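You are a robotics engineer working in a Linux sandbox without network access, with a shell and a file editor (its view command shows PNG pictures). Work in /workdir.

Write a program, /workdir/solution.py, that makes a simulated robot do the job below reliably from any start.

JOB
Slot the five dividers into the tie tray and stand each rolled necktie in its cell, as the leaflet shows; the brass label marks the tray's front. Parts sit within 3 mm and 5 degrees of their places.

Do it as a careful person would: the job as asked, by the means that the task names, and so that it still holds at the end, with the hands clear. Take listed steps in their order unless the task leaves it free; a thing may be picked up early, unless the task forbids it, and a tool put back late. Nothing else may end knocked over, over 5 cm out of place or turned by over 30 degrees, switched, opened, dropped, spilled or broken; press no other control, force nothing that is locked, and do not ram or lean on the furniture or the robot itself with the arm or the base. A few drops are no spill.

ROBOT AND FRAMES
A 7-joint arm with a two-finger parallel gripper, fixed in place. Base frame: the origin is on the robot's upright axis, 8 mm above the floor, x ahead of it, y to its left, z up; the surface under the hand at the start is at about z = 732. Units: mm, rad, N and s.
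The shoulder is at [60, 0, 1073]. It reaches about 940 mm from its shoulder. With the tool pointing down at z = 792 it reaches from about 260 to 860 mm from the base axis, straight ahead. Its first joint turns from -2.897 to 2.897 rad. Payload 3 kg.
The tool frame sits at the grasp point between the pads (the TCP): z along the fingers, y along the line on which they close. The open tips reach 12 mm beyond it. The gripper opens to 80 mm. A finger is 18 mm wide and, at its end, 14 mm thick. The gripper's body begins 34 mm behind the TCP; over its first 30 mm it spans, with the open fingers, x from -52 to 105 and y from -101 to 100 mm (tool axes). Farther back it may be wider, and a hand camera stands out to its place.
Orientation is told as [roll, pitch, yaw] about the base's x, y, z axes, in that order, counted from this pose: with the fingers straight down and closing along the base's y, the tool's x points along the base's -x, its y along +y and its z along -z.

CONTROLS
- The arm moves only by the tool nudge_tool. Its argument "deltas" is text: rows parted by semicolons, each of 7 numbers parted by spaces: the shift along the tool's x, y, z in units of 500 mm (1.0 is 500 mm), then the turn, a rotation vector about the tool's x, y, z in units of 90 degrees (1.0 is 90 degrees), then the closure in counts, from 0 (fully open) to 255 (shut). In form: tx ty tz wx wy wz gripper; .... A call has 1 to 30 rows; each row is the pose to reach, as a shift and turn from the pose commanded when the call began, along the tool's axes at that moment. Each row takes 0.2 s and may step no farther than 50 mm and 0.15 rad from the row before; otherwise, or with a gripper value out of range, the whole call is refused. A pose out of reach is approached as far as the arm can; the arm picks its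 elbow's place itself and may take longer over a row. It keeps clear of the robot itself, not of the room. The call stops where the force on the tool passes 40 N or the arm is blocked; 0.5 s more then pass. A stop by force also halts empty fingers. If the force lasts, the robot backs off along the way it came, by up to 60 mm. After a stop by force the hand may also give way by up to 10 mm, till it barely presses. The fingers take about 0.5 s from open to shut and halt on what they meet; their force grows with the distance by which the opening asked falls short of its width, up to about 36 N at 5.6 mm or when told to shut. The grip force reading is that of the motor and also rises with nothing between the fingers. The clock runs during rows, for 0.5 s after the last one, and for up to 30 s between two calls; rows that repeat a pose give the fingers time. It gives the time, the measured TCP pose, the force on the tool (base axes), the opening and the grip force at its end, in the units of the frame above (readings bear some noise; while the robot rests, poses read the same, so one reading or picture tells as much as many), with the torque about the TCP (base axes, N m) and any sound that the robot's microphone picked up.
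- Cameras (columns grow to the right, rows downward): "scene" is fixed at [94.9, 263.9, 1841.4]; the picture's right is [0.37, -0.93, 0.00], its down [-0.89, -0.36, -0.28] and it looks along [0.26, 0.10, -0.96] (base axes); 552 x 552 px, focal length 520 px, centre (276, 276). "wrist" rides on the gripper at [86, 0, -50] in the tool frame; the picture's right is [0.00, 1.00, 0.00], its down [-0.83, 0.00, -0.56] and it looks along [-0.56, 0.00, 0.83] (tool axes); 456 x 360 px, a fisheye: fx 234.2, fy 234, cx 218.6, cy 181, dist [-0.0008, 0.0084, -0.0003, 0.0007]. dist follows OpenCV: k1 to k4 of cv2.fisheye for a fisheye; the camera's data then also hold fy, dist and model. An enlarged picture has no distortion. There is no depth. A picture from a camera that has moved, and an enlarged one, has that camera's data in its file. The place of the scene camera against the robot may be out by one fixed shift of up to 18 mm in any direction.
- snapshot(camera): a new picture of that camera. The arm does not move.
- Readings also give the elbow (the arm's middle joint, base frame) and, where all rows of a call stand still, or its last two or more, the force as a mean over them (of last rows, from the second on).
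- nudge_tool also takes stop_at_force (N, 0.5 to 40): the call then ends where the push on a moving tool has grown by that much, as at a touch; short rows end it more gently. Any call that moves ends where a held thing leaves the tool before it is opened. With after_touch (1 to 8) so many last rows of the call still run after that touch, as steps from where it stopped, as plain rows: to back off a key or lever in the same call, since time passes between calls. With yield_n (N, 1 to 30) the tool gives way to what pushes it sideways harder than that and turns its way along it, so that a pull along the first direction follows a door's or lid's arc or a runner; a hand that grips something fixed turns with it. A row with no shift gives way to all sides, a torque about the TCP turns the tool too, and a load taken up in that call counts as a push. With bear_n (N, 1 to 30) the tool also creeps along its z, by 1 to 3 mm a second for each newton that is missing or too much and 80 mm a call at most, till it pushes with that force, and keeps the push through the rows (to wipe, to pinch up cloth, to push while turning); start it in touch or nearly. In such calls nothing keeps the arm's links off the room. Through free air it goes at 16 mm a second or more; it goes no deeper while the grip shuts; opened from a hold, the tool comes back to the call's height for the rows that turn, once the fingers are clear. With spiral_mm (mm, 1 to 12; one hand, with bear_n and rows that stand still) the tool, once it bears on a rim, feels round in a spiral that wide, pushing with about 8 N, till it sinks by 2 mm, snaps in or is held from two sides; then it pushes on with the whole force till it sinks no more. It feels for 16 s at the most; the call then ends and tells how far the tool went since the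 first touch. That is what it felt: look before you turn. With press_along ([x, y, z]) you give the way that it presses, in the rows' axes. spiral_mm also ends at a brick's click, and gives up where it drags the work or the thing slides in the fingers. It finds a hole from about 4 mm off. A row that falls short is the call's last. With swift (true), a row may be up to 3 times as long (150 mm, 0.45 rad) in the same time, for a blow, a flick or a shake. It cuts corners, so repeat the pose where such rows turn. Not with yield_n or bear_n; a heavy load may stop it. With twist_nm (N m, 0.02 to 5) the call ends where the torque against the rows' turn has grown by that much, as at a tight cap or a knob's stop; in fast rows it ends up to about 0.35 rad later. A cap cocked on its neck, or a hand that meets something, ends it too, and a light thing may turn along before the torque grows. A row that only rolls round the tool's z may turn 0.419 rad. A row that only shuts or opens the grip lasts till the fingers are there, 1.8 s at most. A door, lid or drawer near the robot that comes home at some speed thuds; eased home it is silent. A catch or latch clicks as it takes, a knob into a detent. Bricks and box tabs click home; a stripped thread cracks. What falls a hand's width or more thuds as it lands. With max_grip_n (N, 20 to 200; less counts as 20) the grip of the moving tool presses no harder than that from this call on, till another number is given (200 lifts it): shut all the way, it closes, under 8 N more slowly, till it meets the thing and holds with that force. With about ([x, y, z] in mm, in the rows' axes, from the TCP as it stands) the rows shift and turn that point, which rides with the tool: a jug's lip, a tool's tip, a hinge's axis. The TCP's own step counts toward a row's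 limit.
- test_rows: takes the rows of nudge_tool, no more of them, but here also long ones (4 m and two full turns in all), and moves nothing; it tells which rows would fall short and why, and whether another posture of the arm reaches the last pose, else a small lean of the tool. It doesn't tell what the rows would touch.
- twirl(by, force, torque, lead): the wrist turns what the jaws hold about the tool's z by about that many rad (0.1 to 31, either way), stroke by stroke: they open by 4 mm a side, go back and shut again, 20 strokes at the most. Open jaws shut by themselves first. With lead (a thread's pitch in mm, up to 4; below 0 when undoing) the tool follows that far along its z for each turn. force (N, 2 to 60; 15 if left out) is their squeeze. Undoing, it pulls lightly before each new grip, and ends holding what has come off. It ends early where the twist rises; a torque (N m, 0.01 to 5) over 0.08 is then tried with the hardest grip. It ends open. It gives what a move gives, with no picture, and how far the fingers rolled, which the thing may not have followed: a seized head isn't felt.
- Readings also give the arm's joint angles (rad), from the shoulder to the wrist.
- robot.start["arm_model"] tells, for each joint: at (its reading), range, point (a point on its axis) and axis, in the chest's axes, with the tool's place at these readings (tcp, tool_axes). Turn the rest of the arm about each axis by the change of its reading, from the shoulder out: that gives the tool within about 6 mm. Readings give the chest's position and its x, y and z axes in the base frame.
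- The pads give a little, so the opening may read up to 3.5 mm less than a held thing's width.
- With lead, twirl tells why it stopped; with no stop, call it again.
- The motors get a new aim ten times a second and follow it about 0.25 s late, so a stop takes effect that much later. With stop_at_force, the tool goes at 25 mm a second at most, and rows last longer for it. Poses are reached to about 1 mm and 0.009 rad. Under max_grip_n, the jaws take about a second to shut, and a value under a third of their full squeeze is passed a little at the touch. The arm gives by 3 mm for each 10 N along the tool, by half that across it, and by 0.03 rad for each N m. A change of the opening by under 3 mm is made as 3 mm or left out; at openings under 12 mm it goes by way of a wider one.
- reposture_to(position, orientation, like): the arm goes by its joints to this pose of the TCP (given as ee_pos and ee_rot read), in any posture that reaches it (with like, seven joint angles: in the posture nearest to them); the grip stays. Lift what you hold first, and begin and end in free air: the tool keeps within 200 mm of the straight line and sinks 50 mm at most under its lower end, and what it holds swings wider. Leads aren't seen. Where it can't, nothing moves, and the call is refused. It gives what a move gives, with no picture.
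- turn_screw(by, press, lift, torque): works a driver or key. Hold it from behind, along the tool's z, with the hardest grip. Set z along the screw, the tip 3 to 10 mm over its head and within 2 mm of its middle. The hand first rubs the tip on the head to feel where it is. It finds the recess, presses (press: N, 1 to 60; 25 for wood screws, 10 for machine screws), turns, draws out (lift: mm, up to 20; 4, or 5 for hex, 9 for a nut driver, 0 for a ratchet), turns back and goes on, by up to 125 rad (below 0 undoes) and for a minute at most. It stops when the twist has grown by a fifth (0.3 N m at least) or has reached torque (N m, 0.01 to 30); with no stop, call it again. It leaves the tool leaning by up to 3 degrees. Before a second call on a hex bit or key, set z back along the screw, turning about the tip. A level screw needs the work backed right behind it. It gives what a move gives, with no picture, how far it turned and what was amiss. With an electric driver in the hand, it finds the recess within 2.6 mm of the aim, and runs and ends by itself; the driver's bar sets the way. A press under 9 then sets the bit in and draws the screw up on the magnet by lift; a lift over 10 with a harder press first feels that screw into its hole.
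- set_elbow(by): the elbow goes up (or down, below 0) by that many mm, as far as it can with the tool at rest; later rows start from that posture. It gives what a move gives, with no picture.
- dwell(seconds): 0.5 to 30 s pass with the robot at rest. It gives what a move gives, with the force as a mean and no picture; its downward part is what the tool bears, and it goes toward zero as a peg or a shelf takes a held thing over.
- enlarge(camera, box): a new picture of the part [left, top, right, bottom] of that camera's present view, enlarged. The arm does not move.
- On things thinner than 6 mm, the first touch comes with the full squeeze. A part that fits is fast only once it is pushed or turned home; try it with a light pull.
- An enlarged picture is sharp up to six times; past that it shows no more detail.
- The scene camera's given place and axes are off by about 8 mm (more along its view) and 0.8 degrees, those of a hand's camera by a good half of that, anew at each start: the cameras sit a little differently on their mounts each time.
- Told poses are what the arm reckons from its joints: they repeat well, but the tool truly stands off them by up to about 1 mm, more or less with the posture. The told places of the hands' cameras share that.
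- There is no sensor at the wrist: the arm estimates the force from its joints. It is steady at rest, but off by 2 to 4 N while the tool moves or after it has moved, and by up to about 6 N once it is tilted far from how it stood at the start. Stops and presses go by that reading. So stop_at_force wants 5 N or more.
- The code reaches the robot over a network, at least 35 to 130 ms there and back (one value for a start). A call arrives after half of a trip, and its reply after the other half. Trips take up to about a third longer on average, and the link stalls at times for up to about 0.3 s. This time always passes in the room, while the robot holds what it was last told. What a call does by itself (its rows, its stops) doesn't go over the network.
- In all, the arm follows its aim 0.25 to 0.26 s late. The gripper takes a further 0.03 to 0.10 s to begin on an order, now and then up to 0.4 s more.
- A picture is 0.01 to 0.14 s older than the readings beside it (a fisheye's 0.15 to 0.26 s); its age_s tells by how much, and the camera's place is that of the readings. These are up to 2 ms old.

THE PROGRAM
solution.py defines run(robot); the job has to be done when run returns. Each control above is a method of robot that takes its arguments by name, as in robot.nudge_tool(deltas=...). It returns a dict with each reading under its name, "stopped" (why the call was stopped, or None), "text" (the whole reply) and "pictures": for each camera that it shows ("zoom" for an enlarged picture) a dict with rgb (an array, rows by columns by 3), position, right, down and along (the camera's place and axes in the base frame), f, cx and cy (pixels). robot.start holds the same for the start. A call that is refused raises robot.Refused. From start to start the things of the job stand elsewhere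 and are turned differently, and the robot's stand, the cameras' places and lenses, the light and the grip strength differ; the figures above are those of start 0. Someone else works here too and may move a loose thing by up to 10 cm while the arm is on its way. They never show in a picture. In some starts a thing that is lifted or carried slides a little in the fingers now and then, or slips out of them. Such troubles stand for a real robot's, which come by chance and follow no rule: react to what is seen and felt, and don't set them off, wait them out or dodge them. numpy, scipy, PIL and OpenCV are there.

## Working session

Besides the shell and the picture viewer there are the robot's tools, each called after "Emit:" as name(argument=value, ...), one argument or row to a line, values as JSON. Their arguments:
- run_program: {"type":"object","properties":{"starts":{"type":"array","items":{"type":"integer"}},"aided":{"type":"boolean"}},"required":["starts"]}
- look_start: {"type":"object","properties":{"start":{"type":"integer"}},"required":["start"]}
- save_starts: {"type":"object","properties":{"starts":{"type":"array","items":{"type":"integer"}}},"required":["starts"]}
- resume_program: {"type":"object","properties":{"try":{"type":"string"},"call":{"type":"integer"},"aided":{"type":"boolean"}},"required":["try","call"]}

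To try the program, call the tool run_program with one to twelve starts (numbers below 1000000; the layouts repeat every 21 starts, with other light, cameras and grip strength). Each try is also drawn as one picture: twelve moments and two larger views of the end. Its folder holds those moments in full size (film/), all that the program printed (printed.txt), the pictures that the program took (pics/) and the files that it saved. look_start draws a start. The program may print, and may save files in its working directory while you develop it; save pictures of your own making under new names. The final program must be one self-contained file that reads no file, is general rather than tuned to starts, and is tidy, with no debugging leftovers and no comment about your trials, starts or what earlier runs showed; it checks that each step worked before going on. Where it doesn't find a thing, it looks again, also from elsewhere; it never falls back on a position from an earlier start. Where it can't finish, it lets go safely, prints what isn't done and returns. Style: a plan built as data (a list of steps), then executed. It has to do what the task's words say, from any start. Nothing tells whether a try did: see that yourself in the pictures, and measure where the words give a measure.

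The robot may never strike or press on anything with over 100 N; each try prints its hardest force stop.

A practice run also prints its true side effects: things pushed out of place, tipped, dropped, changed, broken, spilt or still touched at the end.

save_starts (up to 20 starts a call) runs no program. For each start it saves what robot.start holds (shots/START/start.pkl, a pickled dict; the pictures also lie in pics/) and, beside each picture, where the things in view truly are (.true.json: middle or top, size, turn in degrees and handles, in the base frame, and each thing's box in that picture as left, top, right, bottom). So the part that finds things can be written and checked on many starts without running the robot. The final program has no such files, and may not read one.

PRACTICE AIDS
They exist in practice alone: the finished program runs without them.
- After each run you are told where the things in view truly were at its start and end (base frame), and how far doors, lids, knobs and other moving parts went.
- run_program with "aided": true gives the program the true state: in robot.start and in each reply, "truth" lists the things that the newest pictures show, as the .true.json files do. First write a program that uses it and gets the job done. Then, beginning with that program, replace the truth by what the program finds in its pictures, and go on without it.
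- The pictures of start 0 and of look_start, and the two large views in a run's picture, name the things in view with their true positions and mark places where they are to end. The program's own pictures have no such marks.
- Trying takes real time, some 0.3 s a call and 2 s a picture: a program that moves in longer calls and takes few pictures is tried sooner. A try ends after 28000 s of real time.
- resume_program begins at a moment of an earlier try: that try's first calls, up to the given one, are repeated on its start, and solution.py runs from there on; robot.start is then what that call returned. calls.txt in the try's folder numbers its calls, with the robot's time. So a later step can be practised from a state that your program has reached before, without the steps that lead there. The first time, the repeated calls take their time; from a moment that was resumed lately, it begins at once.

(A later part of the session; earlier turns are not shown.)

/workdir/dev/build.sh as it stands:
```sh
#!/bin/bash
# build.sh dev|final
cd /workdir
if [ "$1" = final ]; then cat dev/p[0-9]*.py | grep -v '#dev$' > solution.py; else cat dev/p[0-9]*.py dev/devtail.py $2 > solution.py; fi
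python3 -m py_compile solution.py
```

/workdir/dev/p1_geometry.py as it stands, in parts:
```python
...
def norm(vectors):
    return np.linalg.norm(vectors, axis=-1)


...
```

```bash
cd /workdir; dev/build.sh final; python3 tmp/lint.py; wc -l solution.py; grep -n -i -E "truth|open\(|pickle|#dev|STATE|log\(|keep\(" solution.py; cp solution.py tmp/final_v2.py; sed -n 1,440p solution.py
```

```text
unused in leaflet_probes {'probes'}
undefined {'trouble'}
1859 lines; long: []
1858 solution.py
442:    return np.log(rgb + 8.0)
696:    return np.log(rgb.max(-1) - 0.3 * rgb.min(-1) + 8).astype(np.float32)
"""Slots the dividers into the tie tray and stands the rolled ties in their cells, as the leaflet shows.

All things are found with the wrist camera. PLAN, at the end, lists the steps. Each step checks its own result,
and after a mishap it is tried again once everything has been found anew.
"""
import collections
import functools
import itertools

import cv2
import numpy as np
from scipy import ndimage, optimize, spatial
from scipy.spatial.transform import Rotation


class Trouble(Exception):
    """A step did not work out."""


# ---------------------------------------------------------------- geometry (poses are 4 x 4, mm)

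def shift(x=0.0, y=0.0, z=0.0):
    pose = np.eye(4)
    pose[:3, 3] = x, y, z
    return pose


def turn(x=0.0, y=0.0, z=0.0):
    pose = np.eye(4)
    pose[:3, :3] = cv2.Rodrigues(np.array([x, y, z], float))[0]
    return pose


def step_pose(step):
    return shift(*step[:3]) @ turn(*step[3:])


def pose_step(pose):
    return np.r_[pose[:3, 3], Rotation.from_matrix(pose[:3, :3]).as_rotvec()]


def inv(pose):
    return np.linalg.inv(pose)


def apply(pose, points):
    return np.asarray(points, float) @ pose[:3, :3].T + pose[:3, 3]


def yaw_of(pose):
    return np.arctan2(pose[1, 0], pose[0, 0])


def wrap(angle):
    return (angle + np.pi) % (2 * np.pi) - np.pi


def norm(vectors):
    return np.linalg.norm(vectors, axis=-1)


def unit(vectors):
    return vectors / np.maximum(norm(vectors), 1e-9)[..., None]


def square_grid(half, cell):
    axis = np.arange(-round(half / cell), round(half / cell) + 1) * cell
    x, y = np.meshgrid(axis, axis)
    return np.stack([x, y, 0 * x], -1)


def blur(image, sigma):
    return cv2.GaussianBlur(image.astype(np.float32), (0, 0), sigma)


def placed(shape, pose):
    return [box.at(pose) for box in shape]


class Box:
    """A block between two corners of a frame."""

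    def __init__(self, low, high, frame=np.eye(4)):
        self.half = np.abs(np.subtract(high, low)) / 2
        self.pose = frame @ shift(*np.add(low, high) / 2)

    def at(self, frame):
        return type(self)(-self.half, self.half, frame @ self.pose)

    def top(self):
        return Box((*-self.half[:2], self.half[2] - 0.1), self.half, self.pose)

    def distance(self, points):
        gap = np.abs(apply(inv(self.pose), points)) - self.half
        return norm(np.maximum(gap, 0)) + np.minimum(gap.max(-1), 0)

    def hides(self, eye, points, margin):
        back = inv(self.pose)
        start = apply(back, eye)
        ray = apply(back, points) - start + 1e-9
        one, other = (-self.half - margin - start) / ray, (self.half + margin - start) / ray
        enter, leave = np.minimum(one, other).max(-1), np.maximum(one, other).min(-1)
        return (enter < leave) & (enter < 1) & (leave > 0)

    def skin(self, spacing):
        axes = [np.linspace(-h, h, int(np.ceil(2 * h / spacing)) + 1) for h in self.half]
        grid = np.stack(np.meshgrid(*axes), -1).reshape(-1, 3)
        return apply(self.pose, grid[(np.abs(grid) > self.half - 1e-6).any(1)])


class Drum(Box):
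    """The cylinder about z that fills a block."""

    def distance(self, points):
        local = apply(inv(self.pose), points)
        gap = np.stack([norm(local[..., :2]), np.abs(local[..., 2])], -1) - self.half[1:]
        return norm(np.maximum(gap, 0)) + np.minimum(gap.max(-1), 0)

    def hides(self, eye, points, margin):
        blocks = [Box(-self.half, self.half, self.pose @ turn(z=angle)) for angle in (0, np.pi / 6, np.pi / 3)]
        return np.logical_and.reduce([block.hides(eye, points, margin) for block in blocks])


# ---------------------------------------------------------------- the kit

RIM, FLOOR = 38.0, 6.0                      # heights of the tray's rim and floor over the table
INNER = (134.0, 100.0)                      # half sizes of the tray's inside; its front is at -y
CELL = 68.0
DIVIDER_HEIGHT = 32.0
TIE_RADIUS, TIE_HEIGHT = 25.0, 60.0

# Weights on log colours that set a thing off from its ground.
DARK = np.array([2.0, -2.3, 0.0])           # the tray
WARM = np.array([2.0, 0.0, -2.0])           # the rack
PALE = np.array([1.3, 0.3, -0.7])           # the long dividers
RUDDY = np.array([2.6, -1.8, 0.0])          # the short dividers

SIDES = [turn(z=quarter * np.pi / 2) @ shift(INNER[quarter % 2]) for quarter in range(4)]
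WALLS = [Box((0, -half, 0), (8, half, RIM), side) for side, half in zip(SIDES, [108, 142] * 2)]
RIBS = [Box((-5, slot + way * 2.4, FLOOR), (0, slot + way * 6.4, RIM), side)
        for side, slots in zip(SIDES, [(-34, 34), (-68, 0, 68)] * 2) for slot in slots for way in (-1, 1)]
RACK = [box for side in (-1, 1) for box in (Box((side * 58, -117.5, 0), (side * 82, 117.5, 18)),
                                            Box((-58, side * 97, 0), (58, side * 117.5, 5)))]


class Divider:
    """Its frame lies in the middle of its lower edge, x along it. A tint is the log of a colour over the table's."""

    def __init__(self, name, rack_y, slot):
        self.name = f"{name} divider"
        self.length, self.notches = ((267, [(-68, 0, 24), (0, 0, 24), (68, 0, 24)]) if "long" in name
                                     else (199, [(-34, 0, 8), (34, 0, 8)]))
        self.box = Box((-self.length / 2, -2, 0), (self.length / 2, 2, DIVIDER_HEIGHT))
        self.tone = PALE if "long" in name else RUDDY
        self.tint = np.array((0.19, 0.08, -0.14) if "long" in name else (-0.02, -0.38, -0.7))
        self.in_rack = shift(0, rack_y, 6)
        self.in_tray = shift(z=FLOOR) @ slot
        self.on_stand = shift(0 if "long" in name else 17)      # keeps its notches off the dividers below


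DIVIDERS = [Divider("back long", 48, shift(y=34)),
            Divider("front long", 96, shift(y=-34)),
            Divider("left short", 0, shift(x=-68) @ turn(z=np.pi / 2)),
            Divider("middle short", -48, turn(z=np.pi / 2)),
            Divider("right short", -96, shift(x=68) @ turn(z=np.pi / 2))]


class Tie:
    """Its frame lies in the middle of its top, with the tail toward -x."""

    def __init__(self, colour, tint, place):
        self.name, self.tint = f"{colour} tie", np.array(tint)
        self.box = Drum((-TIE_RADIUS, -TIE_RADIUS, -TIE_HEIGHT), (TIE_RADIUS, TIE_RADIUS, 0))
        self.in_tray = shift(CELL * (place % 4 - 1.5), CELL * (1 - place // 4), FLOOR + TIE_HEIGHT)


# As the leaflet shows them: row by row from the back, each row from the left, all tails to the left.
TIES = [Tie(colour, tint, place) for place, (colour, tint) in enumerate([
    ("red", (-0.08, -1.05, -0.95)), ("orange", (0.16, -0.43, -1.17)),
    ("yellow", (0.22, 0.08, -0.98)), ("green", (-0.98, -0.33, -0.82)),
    ("teal", (-1.10, -0.20, -0.11)), ("blue", (-1.03, -0.76, -0.11)),
    ("purple", (-0.37, -0.76, -0.03)), ("pink", (0.23, -0.21, 0.00)),
    ("white", (0.20, 0.22, 0.21)), ("grey", (-0.24, -0.21, -0.15)),
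    ("brown", (-0.28, -0.62, -0.85))])]


# ---------------------------------------------------------------- the arm and its cameras

SHOULDER = np.array([60.0, 0.0, 1073.0])
DOWN = np.diag([-1.0, 1.0, -1.0, 1.0])      # fingers down, closing along y
SPIN_MIDDLE, SPIN_RANGE = 0.87, 2.5         # the hand's turn against the arm's direction
FULL_OPEN = 80.0
UPPER_ARM, FOREARM, WRIST_RADIUS = 326.5, 392.5, 58.0
FOREARM_CRANK = 0.21                        # angle between the forearm's axis and the line from elbow to wrist


def bearing(point):
    return np.arctan2(point[1] - SHOULDER[1], point[0] - SHOULDER[0])


def to_polar(pose):
    """Bearing, radius, height, lean (two numbers) and spin of a tool pose, seen from the shoulder."""
    angle = bearing(pose[:3, 3])
    local = turn(z=-angle) @ pose @ DOWN
    lean = unit(np.cross([0, 0, 1], local[:3, 2])) * np.arccos(np.clip(local[2, 2], -1, 1))
    spin = SPIN_MIDDLE + wrap(yaw_of(turn(*-lean) @ local) - SPIN_MIDDLE)
    return np.array([angle, norm(pose[:2, 3] - SHOULDER[:2]), pose[2, 3], lean[0], lean[1], spin])


def from_polar(angle, radius, height, lean_x=0.0, lean_y=0.0, spin=0.0):
    return (shift(*SHOULDER[:2]) @ turn(z=angle) @ shift(radius, 0, height)
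            @ turn(lean_x, lean_y) @ turn(z=spin) @ DOWN)


def arc(origin, goal):
    """Poses that lead round the shoulder to the goal, starting and ending gently."""
    start, end = to_polar(origin), to_polar(goal)
    change = np.abs(end - start)
    length = norm([change[0] * max(start[1], end[1]), change[1], change[2]])
    angle = (abs((end - start)[[0, 5]].sum()) + norm(change[3:5])
             + change[0] * max(norm(start[3:5]), norm(end[3:5])))
    count = int(max(length / 40, angle / 0.135)) + 3
    speed = np.minimum(np.minimum(np.arange(count), np.arange(count)[::-1]) + 1, 3)
    return [from_polar(*(start + share * (end - start))) for share in np.cumsum(speed) / speed.sum()]


def wrist_of(pose):
    """Where the forearm ends: behind the tool and set off toward the shoulder."""
    along, back = pose[:3, 2], SHOULDER - pose[:3, 3]
    return pose[:3, 3] - 207.0 * along + 88.0 * unit(back - (back @ along) * along)


def reach_left(pose):
    return UPPER_ARM + FOREARM - norm(wrist_of(pose) - SHOULDER)


def forearm_slope(pose):
    """How steeply the forearm's axis points down, with the elbow up."""
    wrist = wrist_of(pose) - SHOULDER
    span = norm(wrist)
    bend = np.arccos((span ** 2 + FOREARM ** 2 - UPPER_ARM ** 2) / (2 * span * FOREARM))
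    return np.arcsin(-wrist[2] / span) + bend + FOREARM_CRANK


def in_reach(pose, spare=0.0):
    _, radius, _, _, inward_lean, spin = to_polar(pose)
    return (reach_left(pose) > 3 and radius > 225 and forearm_slope(pose) - 2.11 < inward_lean < 0.62
            and abs(spin - SPIN_MIDDLE) < SPIN_RANGE - spare)


def told_pose(picture):
    pose = shift(*picture["position"])
    axes = np.column_stack([picture["right"], picture["down"], picture["along"]])
    pose[:3, :3] = Rotation.from_matrix(axes).as_matrix()
    return pose


class View:
    """An undistorted picture with the place it was taken from."""

    def __init__(self, picture, correction, tool=None, blinds=()):
        self.rgb = np.asarray(picture["rgb"], np.float32)
        self.told = told_pose(picture)
        self.pose = self.told @ correction
        self.f = picture["f"]
        self.centre = np.array([picture["cx"], picture["cy"]]) - 0.5
        self.tool = tool
        self.blinds = list(blinds)
        self.blurred = {}

    @property
    def eye(self):
        return self.pose[:3, 3]

    def soft(self):
        return blur(logs(self.rgb), 0.8)

    def project(self, points):
        local = (points - self.eye) @ self.pose[:3, :3]
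        return self.f * local[..., :2] / np.maximum(local[..., 2:], 1e-3) + self.centre

    def inside(self, pixels):
        within = (pixels > 1) & (pixels < len(self.rgb) - 2)
        return within[..., 0] & within[..., 1]

    def shows(self, points, others=()):
        clear = self.inside(self.project(points))
        for box in [*others, *self.blinds]:
            clear &= ~box.hides(self.eye, points, 0.0)
        return clear

    def sample(self, pixels, image=None):
        grids = np.array_split(np.clip(pixels, -1e4, 1e4).astype(np.float32), len(pixels) // 30000 + 1)
        return np.concatenate([cv2.remap(self.rgb if image is None else image, grid, None, cv2.INTER_LINEAR,
                                         borderMode=cv2.BORDER_REPLICATE) for grid in grids])

    def on_level(self, pixels, height):
        flat = (np.asarray(pixels, float) - self.centre) / self.f
        rays = np.concatenate([flat, np.ones_like(flat[..., :1])], -1) @ self.pose[:3, :3].T
        return self.eye + rays * ((height - self.eye[2]) / np.minimum(rays[..., 2:], -0.2))

    def flatten(self, frame, half, cell):
        """The picture laid on the xy plane of a frame: colours, where they are valid, and the points."""
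        points = apply(frame, square_grid(half, cell))
        pixels = self.project(points)
        shrink = round(cell * self.f / norm(frame[:3, 3] - self.eye))
        if shrink not in self.blurred:
            self.blurred[shrink] = blur(self.rgb, 0.4 * max(shrink, 0.1))
        return self.sample(pixels, self.blurred[shrink]), self.shows(points), points


class Arm:
    """Moves the tool through poses of the base frame and takes pictures."""

    def __init__(self, robot):
        self.robot = robot
        self.reading = robot.start
        self.lens = robot.start["pictures"]["wrist"]
        self.aim = self.pose
        self.aim_readings = 3
        self.opening = FULL_OPEN
        self.mount = inv(self.pose) @ told_pose(self.lens)
        self.correction = np.eye(4)

    @property
    def pose(self):
        pose = shift(*self.reading["ee_pos"])
        pose[:3, :3] = Rotation.from_euler("xyz", self.reading["ee_rot"]).as_matrix()
        return pose @ DOWN

    @property
    def width(self):
        return self.reading["gripper_width"]

    def rows(self, poses):
        closure = round(255 * (1 - self.opening / FULL_OPEN))
        steps = np.array([pose_step(inv(self.aim) @ pose) for pose in poses])
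        for before, rotation in zip(steps[:, 3:], steps[1:, 3:]):
            rotation += unit(rotation) * 2 * np.pi * round((before - rotation) @ unit(rotation) / (2 * np.pi))
        steps /= np.repeat([500, np.pi / 2], 3)
        return "; ".join(" ".join(f"{v:.7f}" for v in step) + f" {closure}" for step in steps)

    def send(self, poses, free=True, **options):
        """Runs one row per pose; returns why the arm stopped early, or None."""
        for first in range(0, len(poses), 30):
            part = poses[first:first + 30]
            self.reading = self.robot.nudge_tool(deltas=self.rows(part), **options)
            miss = pose_step(inv(part[-1]) @ self.pose)
            short = "out of reach" in self.reading["text"] or norm(miss[:3]) > 14 or norm(miss[3:]) > 0.12
            if self.reading["stopped"] or short:
                self.aim, self.aim_readings = self.pose, 0
                return self.reading["stopped"] or "it fell short"
            self.aim = part[-1]
        if free:
            # Rows count from the commanded pose, which is not told: average it from the readings.
            self.aim_readings = min(self.aim_readings + 1, 12)
            self.aim = self.aim @ step_pose(pose_step(inv(self.aim) @ self.pose) / self.aim_readings)
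        return None

    def line(self, *goals, pace=25.0, **options):
        """Straight moves from goal to goal, at pace mm a row."""
        poses, here = [], self.aim
        for goal in goals:
            step = pose_step(inv(here) @ goal)
            count = int(max(norm(step[:3]) / pace, norm(step[3:]) / min(0.12, 0.03 * pace))) + 1
            poses += [here @ step_pose(step * (i + 1) / count) for i in range(count)]
            here = goal
        return self.send(poses + [here] * 2, **options)

    def can_follow(self, poses):
        sparse = poses[::-1][::len(poses) // 30 + 2][::-1]
        text = self.robot.test_rows(deltas=self.rows(sparse))["text"]
        return "fall short" not in text

    def raise_elbow(self):
        """Turns of the hand swing the elbow aside; this brings it back over the arm's line."""
        wrist, elbow = wrist_of(self.pose) - SHOULDER, self.reading["elbow"] - SHOULDER
        if abs(elbow @ unit(np.cross(wrist, [0, 0, 1]))) > 60:
            self.reading = self.robot.set_elbow(by=300)

    def jaws(self, opening):
        self.opening = opening
        self.send([self.aim] * 3, free=False, max_grip_n=60)      # any limit makes the jaws close gently

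    @property
    def camera(self):
        """The wrist camera's true seat in the tool frame."""
        return self.mount @ self.correction

    def window(self, low, high):
        """An enlarged wrist picture between two corners, given as tangents of the angle off the camera's axis."""
        low, high = np.clip([low, high], (-1.3, -1.1), (1.3, 0.75))
        corners = np.array([[(x, y) for x in (low[0], high[0])] for y in (low[1], high[1])])
        centre = self.lens["cx"], self.lens["cy"]
        pixels = unit(corners) * np.arctan(norm(corners))[..., None] * self.lens["f"] + centre
        size = np.array(self.lens["rgb"].shape[1::-1])
        first = np.clip(np.floor([pixels[:, 0, 0].max(), pixels[0, :, 1].max()]), 0, size - 12)
        last = np.clip(np.ceil([pixels[:, 1, 0].min(), pixels[1, :, 1].min()]), first + 12, size)
        picture = self.robot.enlarge(camera="wrist", box=[int(v) for v in (*first, *last)])["pictures"]["zoom"]
        tool = told_pose(picture) @ inv(self.mount)
        return View(picture, self.correction, tool, placed(hand_boxes(self.width)[:5], tool))

    def look(self, points):
        """An enlarged wrist picture that covers the points, as far as they are in view."""
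        local = apply(inv(self.pose @ self.camera), points).reshape(-1, 3)
        flat = local[:, :2] / np.maximum(local[:, 2:], 1)
        return self.window(flat.min(0), flat.max(0))


def hand_boxes(opening):
    """Finger tips, finger roots, body, the block on its back, the camera and the wrist (tool frame)."""
    gap = opening / 2
    boxes = [Box((-9.5, side * gap, -14), (9.5, side * (gap + 15), 12)) for side in (-1, 1)]
    boxes += [Box((-11, side * gap, -36), (11, side * (gap + 27), -14)) for side in (-1, 1)]
    return boxes + [Box((-26, -102, -105), (26, 102, -34)), Box((-52, -20, -105), (-26, 20, -55)),
                    Box((60, -20, -110), (107, 20, -32)), Drum((-60, -60, -290), (60, 60, -105))]


@functools.lru_cache
def hand_skin(opening):
    """Points all over the hand; along the body's lower edges they lie too close for a divider to pass between."""
    edges = [np.linspace((x, -102, -34), (x, 102, -34), 90) for x in (-26, 26)]
    return np.concatenate([box.skin(min(0.6 * box.half.min() + 1, 22)) for box in hand_boxes(opening)] + edges)


def clearance(poses, skin, boxes):
    """For each pose, how far its skin points stay from the boxes (30 mm at most)."""
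    poses = np.array(poses)
    points = skin @ poses[:, :3, :3].transpose(0, 2, 1) + poses[:, None, :3, 3]
    least = np.full(points.shape[:2], 30.0)
    for box in boxes:
        span = np.abs(box.pose[:3, :3]) @ box.half + 30
        near = np.logical_and.reduce([np.abs(points[..., i] - box.pose[i, 3]) < span[i] for i in range(3)])
        least[near] = np.minimum(least[near], box.distance(points[near]))
    return least.min(1)


# ---------------------------------------------------------------- fitting outlines to pictures
```

Emit:
run_program(
  starts=[400,401,402,403,404,405,406,407,408,409,410],
)

```text
start 400: the program ran to its end; ended at 744 s after 532 calls; force stops 0; side effects: none; picture: runs/037_start400/film.png
truly, at the start (base frame, mm): tie tray middle [421.0, 576.0, 759.0], turned -37.0 degrees; long divider middle [130.0, 700.0, 762.0], turned -35.0 degrees; long divider middle [158.0, 739.0, 762.0], turned -35.0 degrees; short divider middle [47.0, 582.0, 762.0], turned -35.0 degrees; short divider middle [75.0, 622.0, 762.0], turned -35.0 degrees; short divider middle [103.0, 661.0, 762.0], turned -35.0 degrees; rolled necktie middle [606.0, 189.0, 770.0], turned 45.0 degrees; rolled necktie middle [716.0, 219.0, 770.0], turned 30.0 degrees; rolled necktie middle [591.0, 456.0, 770.0], turned -110.0 degrees; rolled necktie middle [660.0, 110.0, 770.0], turned -153.0 degrees; rolled necktie middle [808.0, 425.0, 770.0], turned -41.0 degrees; rolled necktie middle [764.0, 360.0, 770.0], turned -151.0 degrees; rolled necktie middle [498.0, 353.0, 770.0], turned 62.0 degrees; rolled necktie middle [706.0, 538.0, 770.0], turned -153.0 degrees; rolled necktie middle [488.0, 190.0, 770.0], turned -69.0 degrees; rolled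 necktie middle [567.0, 284.0, 770.0], turned 17.0 degrees
truly, at the end (base frame, mm): tie tray middle [420.0, 572.0, 759.0], turned -37.0 degrees; long divider middle [440.0, 600.0, 762.0], turned -37.0 degrees; long divider middle [400.0, 545.0, 762.0], turned -37.0 degrees; short divider middle [475.0, 532.0, 762.0], turned -127.0 degrees; short divider middle [420.0, 572.0, 762.0], turned -127.0 degrees; short divider middle [366.0, 613.0, 762.0], turned -127.0 degrees; rolled necktie middle [379.0, 688.0, 776.0], turned -38.0 degrees; rolled necktie middle [434.0, 647.0, 776.0], turned -37.0 degrees; rolled necktie middle [487.0, 608.0, 776.0], turned -34.0 degrees; rolled necktie middle [543.0, 567.0, 776.0], turned -36.0 degrees; rolled necktie middle [338.0, 634.0, 776.0], turned -36.0 degrees; rolled necktie middle [393.0, 594.0, 776.0], turned -37.0 degrees; rolled necktie middle [448.0, 552.0, 776.0], turned -37.0 degrees; rolled necktie middle [502.0, 511.0, 776.0], turned -34.0 degrees; rolled necktie middle [298.0, 579.0, 776.0], turned -36.0 degrees; rolled necktie middle [353.0, 539.0, 776.0], turned -37.0 degrees
Done.

start 401: the program ran to its end; ended at 806 s after 615 calls; force stops 0; side effects: none; picture: runs/037_start401/film.png
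truly, at the start (base frame, mm): tie tray middle [453.0, 469.0, 751.0], turned -45.0 degrees; long divider middle [221.0, 682.0, 754.0], turned -58.0 degrees; long divider middle [262.0, 708.0, 754.0], turned -58.0 degrees; short divider middle [100.0, 605.0, 754.0], turned -58.0 degrees; short divider middle [140.0, 631.0, 754.0], turned -58.0 degrees; short divider middle [181.0, 657.0, 754.0], turned -58.0 degrees; rolled necktie middle [634.0, 358.0, 762.0], turned 41.0 degrees; rolled necktie middle [602.0, 99.0, 762.0], turned -151.0 degrees; rolled necktie middle [845.0, 192.0, 762.0], turned -11.0 degrees; rolled necktie middle [370.0, 313.0, 762.0], turned 66.0 degrees; rolled necktie middle [718.0, 325.0, 762.0], turned -107.0 degrees; rolled necktie middle [786.0, 21.0, 762.0], turned -131.0 degrees; rolled necktie middle [798.0, 370.0, 762.0], turned -133.0 degrees; rolled necktie middle [614.0, 531.0, 762.0], turned 147.0 degrees; rolled necktie middle [523.0, 178.0, 762.0], turned 179.0 degrees; rolled necktie middle [680.0, 187.0, 762.0], turned 20.0 degrees
truly, at the end (base frame, mm): tie tray middle [452.0, 464.0, 751.0], turned -44.0 degrees; long divider middle [477.0, 490.0, 754.0], turned -44.0 degrees; long divider middle [430.0, 441.0, 754.0], turned -44.0 degrees; short divider middle [502.0, 418.0, 754.0], turned -134.0 degrees; short divider middle [453.0, 466.0, 754.0], turned -134.0 degrees; short divider middle [405.0, 513.0, 754.0], turned -134.0 degrees; rolled necktie middle [427.0, 587.0, 768.0], turned -43.0 degrees; rolled necktie middle [476.0, 539.0, 768.0], turned -43.0 degrees; rolled necktie middle [526.0, 491.0, 768.0], turned -44.0 degrees; rolled necktie middle [574.0, 443.0, 768.0], turned -44.0 degrees; rolled necktie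 middle [379.0, 537.0, 768.0], turned -44.0 degrees; rolled necktie middle [429.0, 490.0, 768.0], turned -45.0 degrees; rolled necktie middle [477.0, 442.0, 768.0], turned -44.0 degrees; rolled necktie middle [525.0, 394.0, 768.0], turned -44.0 degrees; rolled necktie middle [332.0, 489.0, 768.0], turned -43.0 degrees; rolled necktie middle [382.0, 440.0, 768.0], turned -43.0 degrees
Done.

start 402: the program ran to its end; ended at 697 s after 499 calls; force stops 0; side effects: none; picture: runs/037_start402/film.png
truly, at the start (base frame, mm): tie tray middle [480.0, 406.0, 759.0], turned 52.0 degrees; long divider middle [269.0, 677.0, 762.0], turned -55.0 degrees; long divider middle [309.0, 704.0, 762.0], turned -55.0 degrees; short divider middle [151.0, 595.0, 762.0], turned -55.0 degrees; short divider middle [190.0, 622.0, 762.0], turned -55.0 degrees; short divider middle [230.0, 649.0, 762.0], turned -55.0 degrees; rolled necktie middle [764.0, -15.0, 770.0], turned -46.0 degrees; rolled necktie middle [711.0, 78.0, 770.0], turned 46.0 degrees; rolled necktie middle [839.0, 237.0, 770.0], turned -24.0 degrees; rolled necktie middle [624.0, 119.0, 770.0], turned 78.0 degrees; rolled necktie middle [905.0, 126.0, 770.0], turned -146.0 degrees; rolled necktie middle [710.0, 242.0, 770.0], turned -56.0 degrees; rolled necktie middle [528.0, 199.0, 770.0], turned 29.0 degrees; rolled necktie middle [660.0, 304.0, 770.0], turned 56.0 degrees; rolled necktie middle [552.0, 69.0, 770.0], turned 109.0 degrees; rolled necktie middle [606.0, 225.0, 770.0], turned 65.0 degrees
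truly, at the end (base frame, mm): tie tray middle [475.0, 402.0, 759.0], turned 51.0 degrees; long divider middle [448.0, 424.0, 762.0], turned -129.0 degrees; long divider middle [501.0, 381.0, 762.0], turned -129.0 degrees; short divider middle [517.0, 456.0, 762.0], turned -39.0 degrees; short divider middle [474.0, 403.0, 762.0], turned -39.0 degrees; short divider middle [432.0, 350.0, 762.0], turned 141.0 degrees; rolled necktie middle [358.0, 365.0, 776.0], turned 50.0 degrees; rolled necktie middle [401.0, 419.0, 776.0], turned 50.0 degrees; rolled necktie middle [443.0, 471.0, 776.0], turned 50.0 degrees; rolled necktie middle [486.0, 525.0, 776.0], turned 51.0 degrees; rolled necktie middle [410.0, 322.0, 776.0], turned 52.0 degrees; rolled necktie middle [453.0, 376.0, 776.0], turned 51.0 degrees; rolled necktie middle [496.0, 429.0, 776.0], turned 50.0 degrees; rolled necktie middle [540.0, 482.0, 776.0], turned 50.0 degrees; rolled necktie middle [465.0, 280.0, 776.0], turned 50.0 degrees; rolled necktie middle [507.0, 333.0, 776.0], turned 50.0 degrees
Done.

start 403: the program ran to its end; ended at 645 s after 478 calls; force stops 0; side effects: none; picture: runs/037_start403/film.png
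truly, at the start (base frame, mm): tie tray middle [400.0, 372.0, 758.0], turned -62.0 degrees; long divider middle [181.0, 648.0, 761.0], turned -30.0 degrees; long divider middle [204.0, 690.0, 761.0], turned -30.0 degrees; short divider middle [109.0, 523.0, 761.0], turned -30.0 degrees; short divider middle [133.0, 565.0, 761.0], turned -30.0 degrees; short divider middle [157.0, 607.0, 761.0], turned -30.0 degrees; rolled necktie middle [642.0, 60.0, 769.0], turned -102.0 degrees; rolled necktie middle [688.0, 132.0, 769.0], turned 56.0 degrees; rolled necktie middle [605.0, 168.0, 769.0], turned -24.0 degrees; rolled necktie middle [508.0, 133.0, 769.0], turned 106.0 degrees; rolled necktie middle [682.0, -90.0, 769.0], turned 39.0 degrees; rolled necktie middle [668.0, 387.0, 769.0], turned -8.0 degrees; rolled necktie middle [745.0, 244.0, 769.0], turned 90.0 degrees; rolled necktie middle [832.0, 440.0, 769.0], turned 172.0 degrees; rolled necktie middle [642.0, 261.0, 769.0], turned 139.0 degrees; rolled necktie middle [580.0, 475.0, 769.0], turned -73.0 degrees
truly, at the end (base frame, mm): tie tray middle [396.0, 363.0, 758.0], turned -63.0 degrees; long divider middle [427.0, 379.0, 761.0], turned -63.0 degrees; long divider middle [367.0, 348.0, 761.0], turned -63.0 degrees; short divider middle [428.0, 303.0, 761.0], turned -153.0 degrees; short divider middle [397.0, 364.0, 761.0], turned -153.0 degrees; short divider middle [366.0, 424.0, 761.0], turned -153.0 degrees; rolled necktie middle [412.0, 486.0, 775.0], turned -62.0 degrees; rolled necktie middle [442.0, 425.0, 775.0], turned -65.0 degrees; rolled necktie middle [473.0, 364.0, 775.0], turned -63.0 degrees; rolled necktie middle [503.0, 304.0, 775.0], turned -63.0 degrees; rolled necktie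 middle [352.0, 455.0, 775.0], turned -65.0 degrees; rolled necktie middle [382.0, 395.0, 775.0], turned -64.0 degrees; rolled necktie middle [413.0, 334.0, 775.0], turned -63.0 degrees; rolled necktie middle [443.0, 273.0, 775.0], turned -63.0 degrees; rolled necktie middle [290.0, 425.0, 775.0], turned -64.0 degrees; rolled necktie middle [321.0, 364.0, 775.0], turned -62.0 degrees
Done.

start 404: the program ran to its end; ended at 656 s after 470 calls; force stops 0; side effects: none; picture: runs/037_start404/film.png
truly, at the start (base frame, mm): tie tray middle [415.0, 449.0, 758.0], turned -44.0 degrees; long divider middle [190.0, 702.0, 761.0], turned -32.0 degrees; long divider middle [215.0, 743.0, 761.0], turned -32.0 degrees; short divider middle [114.0, 579.0, 761.0], turned -32.0 degrees; short divider middle [140.0, 620.0, 761.0], turned -32.0 degrees; short divider middle [165.0, 661.0, 761.0], turned -32.0 degrees; rolled necktie middle [690.0, 421.0, 769.0], turned 46.0 degrees; rolled necktie middle [710.0, 188.0, 769.0], turned 55.0 degrees; rolled necktie middle [640.0, 26.0, 769.0], turned -89.0 degrees; rolled necktie middle [246.0, 390.0, 769.0], turned 118.0 degrees; rolled necktie middle [649.0, 278.0, 769.0], turned -66.0 degrees; rolled necktie middle [813.0, 268.0, 769.0], turned 71.0 degrees; rolled necktie middle [573.0, 314.0, 769.0], turned 58.0 degrees; rolled necktie middle [596.0, 542.0, 769.0], turned 27.0 degrees; rolled necktie middle [517.0, 181.0, 769.0], turned -28.0 degrees; rolled necktie middle [436.0, 651.0, 769.0], turned 103.0 degrees
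truly, at the end (base frame, mm): tie tray middle [413.0, 443.0, 758.0], turned -44.0 degrees; long divider middle [437.0, 469.0, 761.0], turned -44.0 degrees; long divider middle [390.0, 420.0, 761.0], turned -44.0 degrees; short divider middle [462.0, 397.0, 761.0], turned -134.0 degrees; short divider middle [413.0, 444.0, 761.0], turned -134.0 degrees; short divider middle [364.0, 491.0, 761.0], turned -134.0 degrees; rolled necktie middle [387.0, 564.0, 775.0], turned -44.0 degrees; rolled necktie middle [436.0, 516.0, 775.0], turned -45.0 degrees; rolled necktie middle [485.0, 470.0, 775.0], turned -42.0 degrees; rolled necktie middle [534.0, 423.0, 775.0], turned -44.0 degrees; rolled necktie middle [341.0, 515.0, 775.0], turned -43.0 degrees; rolled necktie middle [388.0, 468.0, 775.0], turned -44.0 degrees; rolled necktie middle [437.0, 420.0, 775.0], turned -44.0 degrees; rolled necktie middle [488.0, 373.0, 775.0], turned -44.0 degrees; rolled necktie middle [294.0, 466.0, 775.0], turned -44.0 degrees; rolled necktie middle [343.0, 419.0, 775.0], turned -45.0 degrees
Done.

start 405: the program ran to its end; ended at 685 s after 547 calls; force stops 0; side effects: none; picture: runs/037_start405/film.png
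truly, at the start (base frame, mm): tie tray middle [434.0, 515.0, 763.0], turned -52.0 degrees; long divider middle [222.0, 742.0, 766.0], turned -57.0 degrees; long divider middle [262.0, 768.0, 766.0], turned -57.0 degrees; short divider middle [101.0, 663.0, 766.0], turned -57.0 degrees; short divider middle [142.0, 689.0, 766.0], turned -57.0 degrees; short divider middle [182.0, 716.0, 766.0], turned -57.0 degrees; rolled necktie middle [774.0, 359.0, 774.0], turned -169.0 degrees; rolled necktie middle [326.0, 301.0, 774.0], turned 95.0 degrees; rolled necktie middle [677.0, 267.0, 774.0], turned -79.0 degrees; rolled necktie middle [418.0, 238.0, 774.0], turned 132.0 degrees; rolled necktie middle [555.0, 79.0, 774.0], turned -54.0 degrees; rolled necktie middle [747.0, 189.0, 774.0], turned 56.0 degrees; rolled necktie middle [496.0, 282.0, 774.0], turned -71.0 degrees; rolled necktie middle [644.0, 434.0, 774.0], turned 45.0 degrees; rolled necktie middle [545.0, 190.0, 774.0], turned 124.0 degrees; rolled necktie middle [596.0, 369.0, 774.0], turned 174.0 degrees
truly, at the end (base frame, mm): tie tray middle [434.0, 503.0, 763.0], turned -51.0 degrees; long divider middle [462.0, 525.0, 766.0], turned -51.0 degrees; long divider middle [409.0, 482.0, 766.0], turned -51.0 degrees; short divider middle [478.0, 451.0, 766.0], turned -141.0 degrees; short divider middle [435.0, 504.0, 766.0], turned -141.0 degrees; short divider middle [392.0, 557.0, 766.0], turned -141.0 degrees; rolled necktie middle [424.0, 627.0, 780.0], turned -49.0 degrees; rolled necktie middle [468.0, 573.0, 780.0], turned -52.0 degrees; rolled necktie middle [510.0, 520.0, 780.0], turned -49.0 degrees; rolled necktie middle [552.0, 468.0, 780.0], turned -50.0 degrees; rolled necktie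 middle [372.0, 584.0, 780.0], turned -51.0 degrees; rolled necktie middle [414.0, 530.0, 780.0], turned -51.0 degrees; rolled necktie middle [457.0, 478.0, 780.0], turned -51.0 degrees; rolled necktie middle [500.0, 425.0, 780.0], turned -52.0 degrees; rolled necktie middle [318.0, 540.0, 780.0], turned -51.0 degrees; rolled necktie middle [361.0, 488.0, 780.0], turned -50.0 degrees
stand the teal tie in its cell: the teal tie has slipped out of the fingers
Done.

start 406: the program ran to its end; ended at 730 s after 532 calls; force stops 0; side effects: none; picture: runs/037_start406/film.png
truly, at the start (base frame, mm): tie tray middle [315.0, 520.0, 749.0], turned -135.0 degrees; long divider middle [179.0, 786.0, 752.0], turned -69.0 degrees; long divider middle [224.0, 803.0, 752.0], turned -69.0 degrees; short divider middle [44.0, 735.0, 752.0], turned -69.0 degrees; short divider middle [89.0, 752.0, 752.0], turned -69.0 degrees; short divider middle [134.0, 769.0, 752.0], turned -69.0 degrees; rolled necktie middle [782.0, 368.0, 760.0], turned 106.0 degrees; rolled necktie middle [541.0, 56.0, 760.0], turned 127.0 degrees; rolled necktie middle [455.0, 403.0, 760.0], turned 143.0 degrees; rolled necktie middle [300.0, 226.0, 760.0], turned 64.0 degrees; rolled necktie middle [555.0, 269.0, 760.0], turned -88.0 degrees; rolled necktie middle [595.0, 392.0, 760.0], turned 123.0 degrees; rolled necktie middle [393.0, 340.0, 760.0], turned -179.0 degrees; rolled necktie middle [669.0, 85.0, 760.0], turned -156.0 degrees; rolled necktie middle [439.0, 256.0, 760.0], turned 99.0 degrees; rolled necktie middle [543.0, 470.0, 760.0], turned 12.0 degrees
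truly, at the end (base frame, mm): tie tray middle [311.0, 512.0, 749.0], turned -134.0 degrees; long divider middle [336.0, 488.0, 752.0], turned -134.0 degrees; long divider middle [287.0, 535.0, 752.0], turned -134.0 degrees; short divider middle [264.0, 463.0, 752.0], turned -44.0 degrees; short divider middle [312.0, 512.0, 752.0], turned -44.0 degrees; short divider middle [359.0, 560.0, 752.0], turned -44.0 degrees; rolled necktie middle [432.0, 537.0, 766.0], turned -136.0 degrees; rolled necktie middle [385.0, 489.0, 766.0], turned -133.0 degrees; rolled necktie middle [337.0, 441.0, 766.0], turned -134.0 degrees; rolled necktie middle [288.0, 391.0, 766.0], turned -135.0 degrees; rolled necktie middle [383.0, 586.0, 766.0], turned -134.0 degrees; rolled necktie middle [336.0, 537.0, 766.0], turned -134.0 degrees; rolled necktie middle [288.0, 488.0, 766.0], turned -134.0 degrees; rolled necktie middle [240.0, 439.0, 766.0], turned -133.0 degrees; rolled necktie middle [334.0, 633.0, 766.0], turned -135.0 degrees; rolled necktie middle [286.0, 584.0, 766.0], turned -135.0 degrees
stand the grey tie in its cell: the hand was stopped (stopped in row 11: the held thing left the tool; the commanded pose is now the measured one)
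Done.

start 407: the program ran to its end; ended at 796 s after 574 calls; force stops 0; side effects: none; picture: runs/037_start407/film.png
truly, at the start (base frame, mm): tie tray middle [602.0, 299.0, 755.0], turned -90.0 degrees; long divider middle [598.0, 642.0, 758.0], turned -82.0 degrees; long divider middle [646.0, 648.0, 758.0], turned -82.0 degrees; short divider middle [455.0, 623.0, 758.0], turned -82.0 degrees; short divider middle [503.0, 629.0, 758.0], turned -82.0 degrees; short divider middle [551.0, 636.0, 758.0], turned -82.0 degrees; rolled necktie middle [783.0, -135.0, 766.0], turned 87.0 degrees; rolled necktie middle [514.0, -39.0, 766.0], turned 131.0 degrees; rolled necktie middle [422.0, -71.0, 766.0], turned -132.0 degrees; rolled necktie middle [471.0, 112.0, 766.0], turned -172.0 degrees; rolled necktie middle [705.0, 0.0, 766.0], turned 169.0 degrees; rolled necktie middle [572.0, -191.0, 766.0], turned 111.0 degrees; rolled necktie middle [813.0, -20.0, 766.0], turned 51.0 degrees; rolled necktie middle [719.0, 84.0, 766.0], turned -56.0 degrees; rolled necktie middle [428.0, 194.0, 766.0], turned 59.0 degrees; rolled necktie middle [605.0, 81.0, 766.0], turned -106.0 degrees
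truly, at the end (base frame, mm): tie tray middle [600.0, 294.0, 755.0], turned -90.0 degrees; long divider middle [635.0, 295.0, 758.0], turned -90.0 degrees; long divider middle [567.0, 294.0, 758.0], turned -90.0 degrees; short divider middle [601.0, 226.0, 758.0], turned -179.0 degrees; short divider middle [601.0, 294.0, 758.0], turned -180.0 degrees; short divider middle [601.0, 362.0, 758.0], turned -180.0 degrees; rolled necktie middle [669.0, 398.0, 772.0], turned -89.0 degrees; rolled necktie middle [670.0, 330.0, 772.0], turned -89.0 degrees; rolled necktie middle [669.0, 261.0, 772.0], turned -90.0 degrees; rolled necktie middle [670.0, 194.0, 772.0], turned -89.0 degrees; rolled necktie middle [601.0, 397.0, 772.0], turned -87.0 degrees; rolled necktie middle [602.0, 329.0, 772.0], turned -89.0 degrees; rolled necktie middle [602.0, 260.0, 772.0], turned -90.0 degrees; rolled necktie middle [603.0, 192.0, 772.0], turned -91.0 degrees; rolled necktie middle [533.0, 396.0, 772.0], turned -90.0 degrees; rolled necktie middle [533.0, 328.0, 772.0], turned -90.0 degrees
slot in the front long divider: the rack is not where it was
Done.

start 408: the program ran to its end; ended at 783 s after 597 calls; force stops 0; side effects: none; picture: runs/037_start408/film.png
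truly, at the start (base frame, mm): tie tray middle [489.0, 376.0, 754.0], turned -51.0 degrees; long divider middle [292.0, 637.0, 757.0], turned -60.0 degrees; long divider middle [333.0, 661.0, 757.0], turned -60.0 degrees; short divider middle [167.0, 564.0, 757.0], turned -60.0 degrees; short divider middle [209.0, 589.0, 757.0], turned -60.0 degrees; short divider middle [250.0, 613.0, 757.0], turned -60.0 degrees; rolled necktie middle [860.0, 115.0, 765.0], turned -94.0 degrees; rolled necktie middle [757.0, 189.0, 765.0], turned -129.0 degrees; rolled necktie middle [878.0, 369.0, 765.0], turned -24.0 degrees; rolled necktie middle [575.0, 37.0, 765.0], turned 66.0 degrees; rolled necktie middle [796.0, 299.0, 765.0], turned 26.0 degrees; rolled necktie middle [817.0, 6.0, 765.0], turned -79.0 degrees; rolled necktie middle [258.0, 381.0, 765.0], turned 79.0 degrees; rolled necktie middle [656.0, 433.0, 765.0], turned 33.0 degrees; rolled necktie middle [382.0, 263.0, 765.0], turned 132.0 degrees; rolled necktie middle [654.0, 223.0, 765.0], turned -30.0 degrees
truly, at the end (base frame, mm): tie tray middle [487.0, 373.0, 754.0], turned -50.0 degrees; long divider middle [513.0, 395.0, 757.0], turned -50.0 degrees; long divider middle [461.0, 352.0, 757.0], turned -50.0 degrees; short divider middle [531.0, 322.0, 757.0], turned -140.0 degrees; short divider middle [488.0, 373.0, 757.0], turned -140.0 degrees; short divider middle [444.0, 425.0, 757.0], turned -140.0 degrees; rolled necktie middle [474.0, 496.0, 771.0], turned -50.0 degrees; rolled necktie middle [518.0, 444.0, 771.0], turned -49.0 degrees; rolled necktie middle [562.0, 392.0, 771.0], turned -50.0 degrees; rolled necktie middle [606.0, 339.0, 771.0], turned -50.0 degrees; rolled necktie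 middle [422.0, 452.0, 771.0], turned -49.0 degrees; rolled necktie middle [466.0, 400.0, 771.0], turned -50.0 degrees; rolled necktie middle [510.0, 348.0, 771.0], turned -50.0 degrees; rolled necktie middle [554.0, 295.0, 771.0], turned -50.0 degrees; rolled necktie middle [369.0, 407.0, 771.0], turned -51.0 degrees; rolled necktie middle [415.0, 355.0, 771.0], turned -50.0 degrees
slot in the front long divider: the front long divider does not sit in its slots
Done.

start 409: the program ran to its end; ended at 838 s after 634 calls; force stops 0; side effects: none; picture: runs/037_start409/film.png
truly, at the start (base frame, mm): tie tray middle [424.0, 478.0, 753.0], turned -50.0 degrees; long divider middle [281.0, 768.0, 756.0], turned -60.0 degrees; long divider middle [323.0, 792.0, 756.0], turned -60.0 degrees; short divider middle [157.0, 696.0, 756.0], turned -60.0 degrees; short divider middle [198.0, 720.0, 756.0], turned -60.0 degrees; short divider middle [240.0, 744.0, 756.0], turned -60.0 degrees; rolled necktie middle [882.0, 217.0, 764.0], turned 176.0 degrees; rolled necktie middle [573.0, 134.0, 764.0], turned -11.0 degrees; rolled necktie middle [824.0, 312.0, 764.0], turned -64.0 degrees; rolled necktie middle [395.0, 223.0, 764.0], turned -28.0 degrees; rolled necktie middle [599.0, 369.0, 764.0], turned 11.0 degrees; rolled necktie middle [698.0, 206.0, 764.0], turned -114.0 degrees; rolled necktie middle [745.0, 414.0, 764.0], turned -134.0 degrees; rolled necktie middle [542.0, 263.0, 764.0], turned -15.0 degrees; rolled necktie middle [728.0, 58.0, 764.0], turned -124.0 degrees; rolled necktie middle [609.0, 523.0, 764.0], turned -168.0 degrees
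truly, at the end (base frame, mm): tie tray middle [423.0, 466.0, 753.0], turned -50.0 degrees; long divider middle [450.0, 488.0, 756.0], turned -50.0 degrees; long divider middle [398.0, 445.0, 756.0], turned -50.0 degrees; short divider middle [467.0, 415.0, 756.0], turned -140.0 degrees; short divider middle [424.0, 467.0, 756.0], turned -140.0 degrees; short divider middle [380.0, 518.0, 756.0], turned -140.0 degrees; rolled necktie middle [410.0, 588.0, 770.0], turned -50.0 degrees; rolled necktie middle [455.0, 536.0, 770.0], turned -49.0 degrees; rolled necktie middle [498.0, 484.0, 770.0], turned -49.0 degrees; rolled necktie middle [542.0, 432.0, 770.0], turned -51.0 degrees; rolled necktie middle [359.0, 545.0, 770.0], turned -49.0 degrees; rolled necktie middle [403.0, 493.0, 770.0], turned -49.0 degrees; rolled necktie middle [446.0, 441.0, 770.0], turned -51.0 degrees; rolled necktie middle [490.0, 388.0, 770.0], turned -50.0 degrees; rolled necktie middle [306.0, 502.0, 770.0], turned -49.0 degrees; rolled necktie middle [350.0, 450.0, 770.0], turned -50.0 degrees
slot in the back long divider: the back long divider has slid in the fingers
Done.

start 410: the program ran to its end; ended at 700 s after 501 calls; force stops 0; side effects: none; picture: runs/037_start410/film.png
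truly, at the start (base frame, mm): tie tray middle [359.0, 604.0, 755.0], turned 53.0 degrees; long divider middle [144.0, 770.0, 758.0], turned -28.0 degrees; long divider middle [167.0, 812.0, 758.0], turned -28.0 degrees; short divider middle [76.0, 643.0, 758.0], turned -28.0 degrees; short divider middle [98.0, 685.0, 758.0], turned -28.0 degrees; short divider middle [121.0, 728.0, 758.0], turned -28.0 degrees; rolled necktie middle [579.0, 205.0, 766.0], turned -135.0 degrees; rolled necktie middle [370.0, 355.0, 766.0], turned -61.0 degrees; rolled necktie middle [687.0, 502.0, 766.0], turned 10.0 degrees; rolled necktie middle [702.0, 134.0, 766.0], turned 133.0 degrees; rolled necktie middle [622.0, 381.0, 766.0], turned 138.0 degrees; rolled necktie middle [758.0, 415.0, 766.0], turned 80.0 degrees; rolled necktie middle [513.0, 315.0, 766.0], turned 48.0 degrees; rolled necktie middle [501.0, 428.0, 766.0], turned -173.0 degrees; rolled necktie middle [282.0, 390.0, 766.0], turned -26.0 degrees; rolled necktie middle [207.0, 481.0, 766.0], turned 138.0 degrees
truly, at the end (base frame, mm): tie tray middle [361.0, 594.0, 755.0], turned 52.0 degrees; long divider middle [333.0, 616.0, 758.0], turned -128.0 degrees; long divider middle [387.0, 573.0, 758.0], turned -128.0 degrees; short divider middle [403.0, 648.0, 758.0], turned -38.0 degrees; short divider middle [361.0, 594.0, 758.0], turned -38.0 degrees; short divider middle [318.0, 541.0, 758.0], turned -38.0 degrees; rolled necktie middle [243.0, 556.0, 772.0], turned 53.0 degrees; rolled necktie middle [285.0, 610.0, 772.0], turned 51.0 degrees; rolled necktie middle [329.0, 664.0, 772.0], turned 50.0 degrees; rolled necktie middle [371.0, 718.0, 772.0], turned 52.0 degrees; rolled necktie middle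 [298.0, 515.0, 772.0], turned 51.0 degrees; rolled necktie middle [339.0, 568.0, 772.0], turned 51.0 degrees; rolled necktie middle [381.0, 621.0, 772.0], turned 51.0 degrees; rolled necktie middle [424.0, 674.0, 772.0], turned 51.0 degrees; rolled necktie middle [351.0, 473.0, 772.0], turned 52.0 degrees; rolled necktie middle [393.0, 526.0, 772.0], turned 52.0 degrees
Done.
```

```bash
cd /workdir; ls runs/037_start400 runs/037_start400/film; cat > tmp/m37.py <<'EOF'
import numpy as np
D={400:"420 572 -37;440 600 -37;400 545 -37;475 532 -127;420 572 -127;366 613 -127;379 688 -38;434 647 -37;487 608 -34;543 567 -36;338 634 -36;393 594 -37;448 552 -37;502 511 -34;298 579 -36;353 539 -37",
401:"452 464 -44;477 490 -44;430 441 -44;502 418 -134;453 466 -134;405 513 -134;427 587 -43;476 539 -43;526 491 -44;574 443 -44;379 537 -44;429 490 -45;477 442 -44;525 394 -44;332 489 -43;382 440 -43",
402:"475 402 51;448 424 -129;501 381 -129;517 456 -39;474 403 -39;432 350 141;358 365 50;401 419 50;443 471 50;486 525 51;410 322 52;453 376 51;496 429 50;540 482 50;465 280 50;507 333 50",
403:"396 363 -63;427 379 -63;367 348 -63;428 303 -153;397 364 -153;366 424 -153;412 486 -62;442 425 -65;473 364 -63;503 304 -63;352 455 -65;382 395 -64;413 334 -63;443 273 -63;290 425 -64;321 364 -62",
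404:"413 443 -44;437 469 -44;390 420 -44;462 397 -134;413 444 -134;364 491 -134;387 564 -44;436 516 -45;485 470 -42;534 423 -44;341 515 -43;388 468 -44;437 420 -44;488 373 -44;294 466 -44;343 419 -45",
405:"434 503 -51;462 525 -51;409 482 -51;478 451 -141;435 504 -141;392 557 -141;424 627 -49;468 573 -52;510 520 -49;552 468 -50;372 584 -51;414 530 -51;457 478 -51;500 425 -52;318 540 -51;361 488 -50",
406:"311 512 -134;336 488 -134;287 535 -134;264 463 -44;312 512 -44;359 560 -44;432 537 -136;385 489 -133;337 441 -134;288 391 -135;383 586 -134;336 537 -134;288 488 -134;240 439 -133;334 633 -135;286 584 -135",
407:"600 294 -90;635 295 -90;567 294 -90;601 226 -179;601 294 -180;601 362 -180;669 398 -89;670 330 -89;669 261 -90;670 194 -89;601 397 -87;602 329 -89;602 260 -90;603 192 -91;533 396 -90;533 328 -90",
408:"487 373 -50;513 395 -50;461 352 -50;531 322 -140;488 373 -140;444 425 -140;474 496 -50;518 444 -49;562 392 -50;606 339 -50;422 452 -49;466 400 -50;510 348 -50;554 295 -50;369 407 -51;415 355 -50",
409:"423 466 -50;450 488 -50;398 445 -50;467 415 -140;424 467 -140;380 518 -140;410 588 -50;455 536 -49;498 484 -49;542 432 -51;359 545 -49;403 493 -49;446 441 -51;490 388 -50;306 502 -49;350 450 -50",
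410:"361 594 52;333 616 -128;387 573 -128;403 648 -38;361 594 -38;318 541 -38;243 556 53;285 610 51;329 664 50;371 718 52;298 515 51;339 568 51;381 621 51;424 674 51;351 473 52;393 526 52"}
G=np.array([(0,34),(0,-34),(68,0),(0,0),(-68,0)]+[(68*(p%4-1.5),68*(1-p//4)) for p in range(10)])
def rep(D):
  for k,s in D.items():
    a=np.array([r.split() for r in s.split(';')],float); t=np.radians(a[0,2]); R=np.array([[np.cos(t),-np.sin(t)],[np.sin(t),np.cos(t)]])
    loc=(a[1:,:2]-a[0,:2])@R-[0,1]; e=np.linalg.norm(loc-G,axis=1)
    ang=a[1:,2]-a[0,2]; ang[2:5]+=90; ang[:5]=(ang[:5]+90)%180-90; ang=(ang+180)%360-180
    print(k,'dividers %.1f mm %d deg | ties %.1f mm %d deg'%(e[:5].max(),abs(ang[:5]).max(),e[5:].max(),abs(ang[5:]).max()), 'mean tie offset',(loc-G)[5:].mean(0).round(1),'mean div offset',(loc-G)[:5].mean(0).round(1))
if __name__=='__main__': rep(D)
EOF
python3 tmp/m37.py
```

```text
runs/037_start400:
calls.txt
film
film.png
pics
printed.txt
solution.py

runs/037_start400/film:
00_0s.png
01_39s.png
02_61s.png
03_96s.png
04_124s.png
05_182s.png
06_228s.png
07_325s.png
08_403s.png
09_560s.png
10_658s.png
11_744s.png
400 dividers 1.1 mm 0 deg | ties 2.2 mm 3 deg mean tie offset [-0.4 -0.2] mean div offset [-0.1 -0.6]
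401 dividers 1.6 mm 0 deg | ties 2.5 mm 1 deg mean tie offset [-0.6  1.1] mean div offset [-0.1  1.1]
402 dividers 0.6 mm 0 deg | ties 2.2 mm 1 deg mean tie offset [ 0.2 -0.9] mean div offset [ 0.2 -0. ]
403 dividers 0.6 mm 0 deg | ties 1.6 mm 2 deg mean tie offset [-0.6  0.6] mean div offset [-0.1  0.2]
404 dividers 0.9 mm 0 deg | ties 1.4 mm 2 deg mean tie offset [-0.4  0.3] mean div offset [-0.7  0. ]
405 dividers 0.8 mm 0 deg | ties 1.8 mm 2 deg mean tie offset [0.1 1. ] mean div offset [0.1 0.4]
406 dividers 0.8 mm 0 deg | ties 1.8 mm 2 deg mean tie offset [-0.6 -0.6] mean div offset [-0.1 -0.3]
407 dividers 1.0 mm 1 deg | ties 2.2 mm 3 deg mean tie offset [-0.9  0.6] mean div offset [-0.2  0. ]
408 dividers 1.0 mm 0 deg | ties 1.5 mm 1 deg mean tie offset [0.1 0.1] mean div offset [-0.  -0.4]
409 dividers 0.7 mm 0 deg | ties 1.1 mm 1 deg mean tie offset [0.2 0.4] mean div offset [ 0.1 -0. ]
410 dividers 1.0 mm 0 deg | ties 1.9 mm 2 deg mean tie offset [ 0.4 -0.1] mean div offset [-0.1 -0.3]
```

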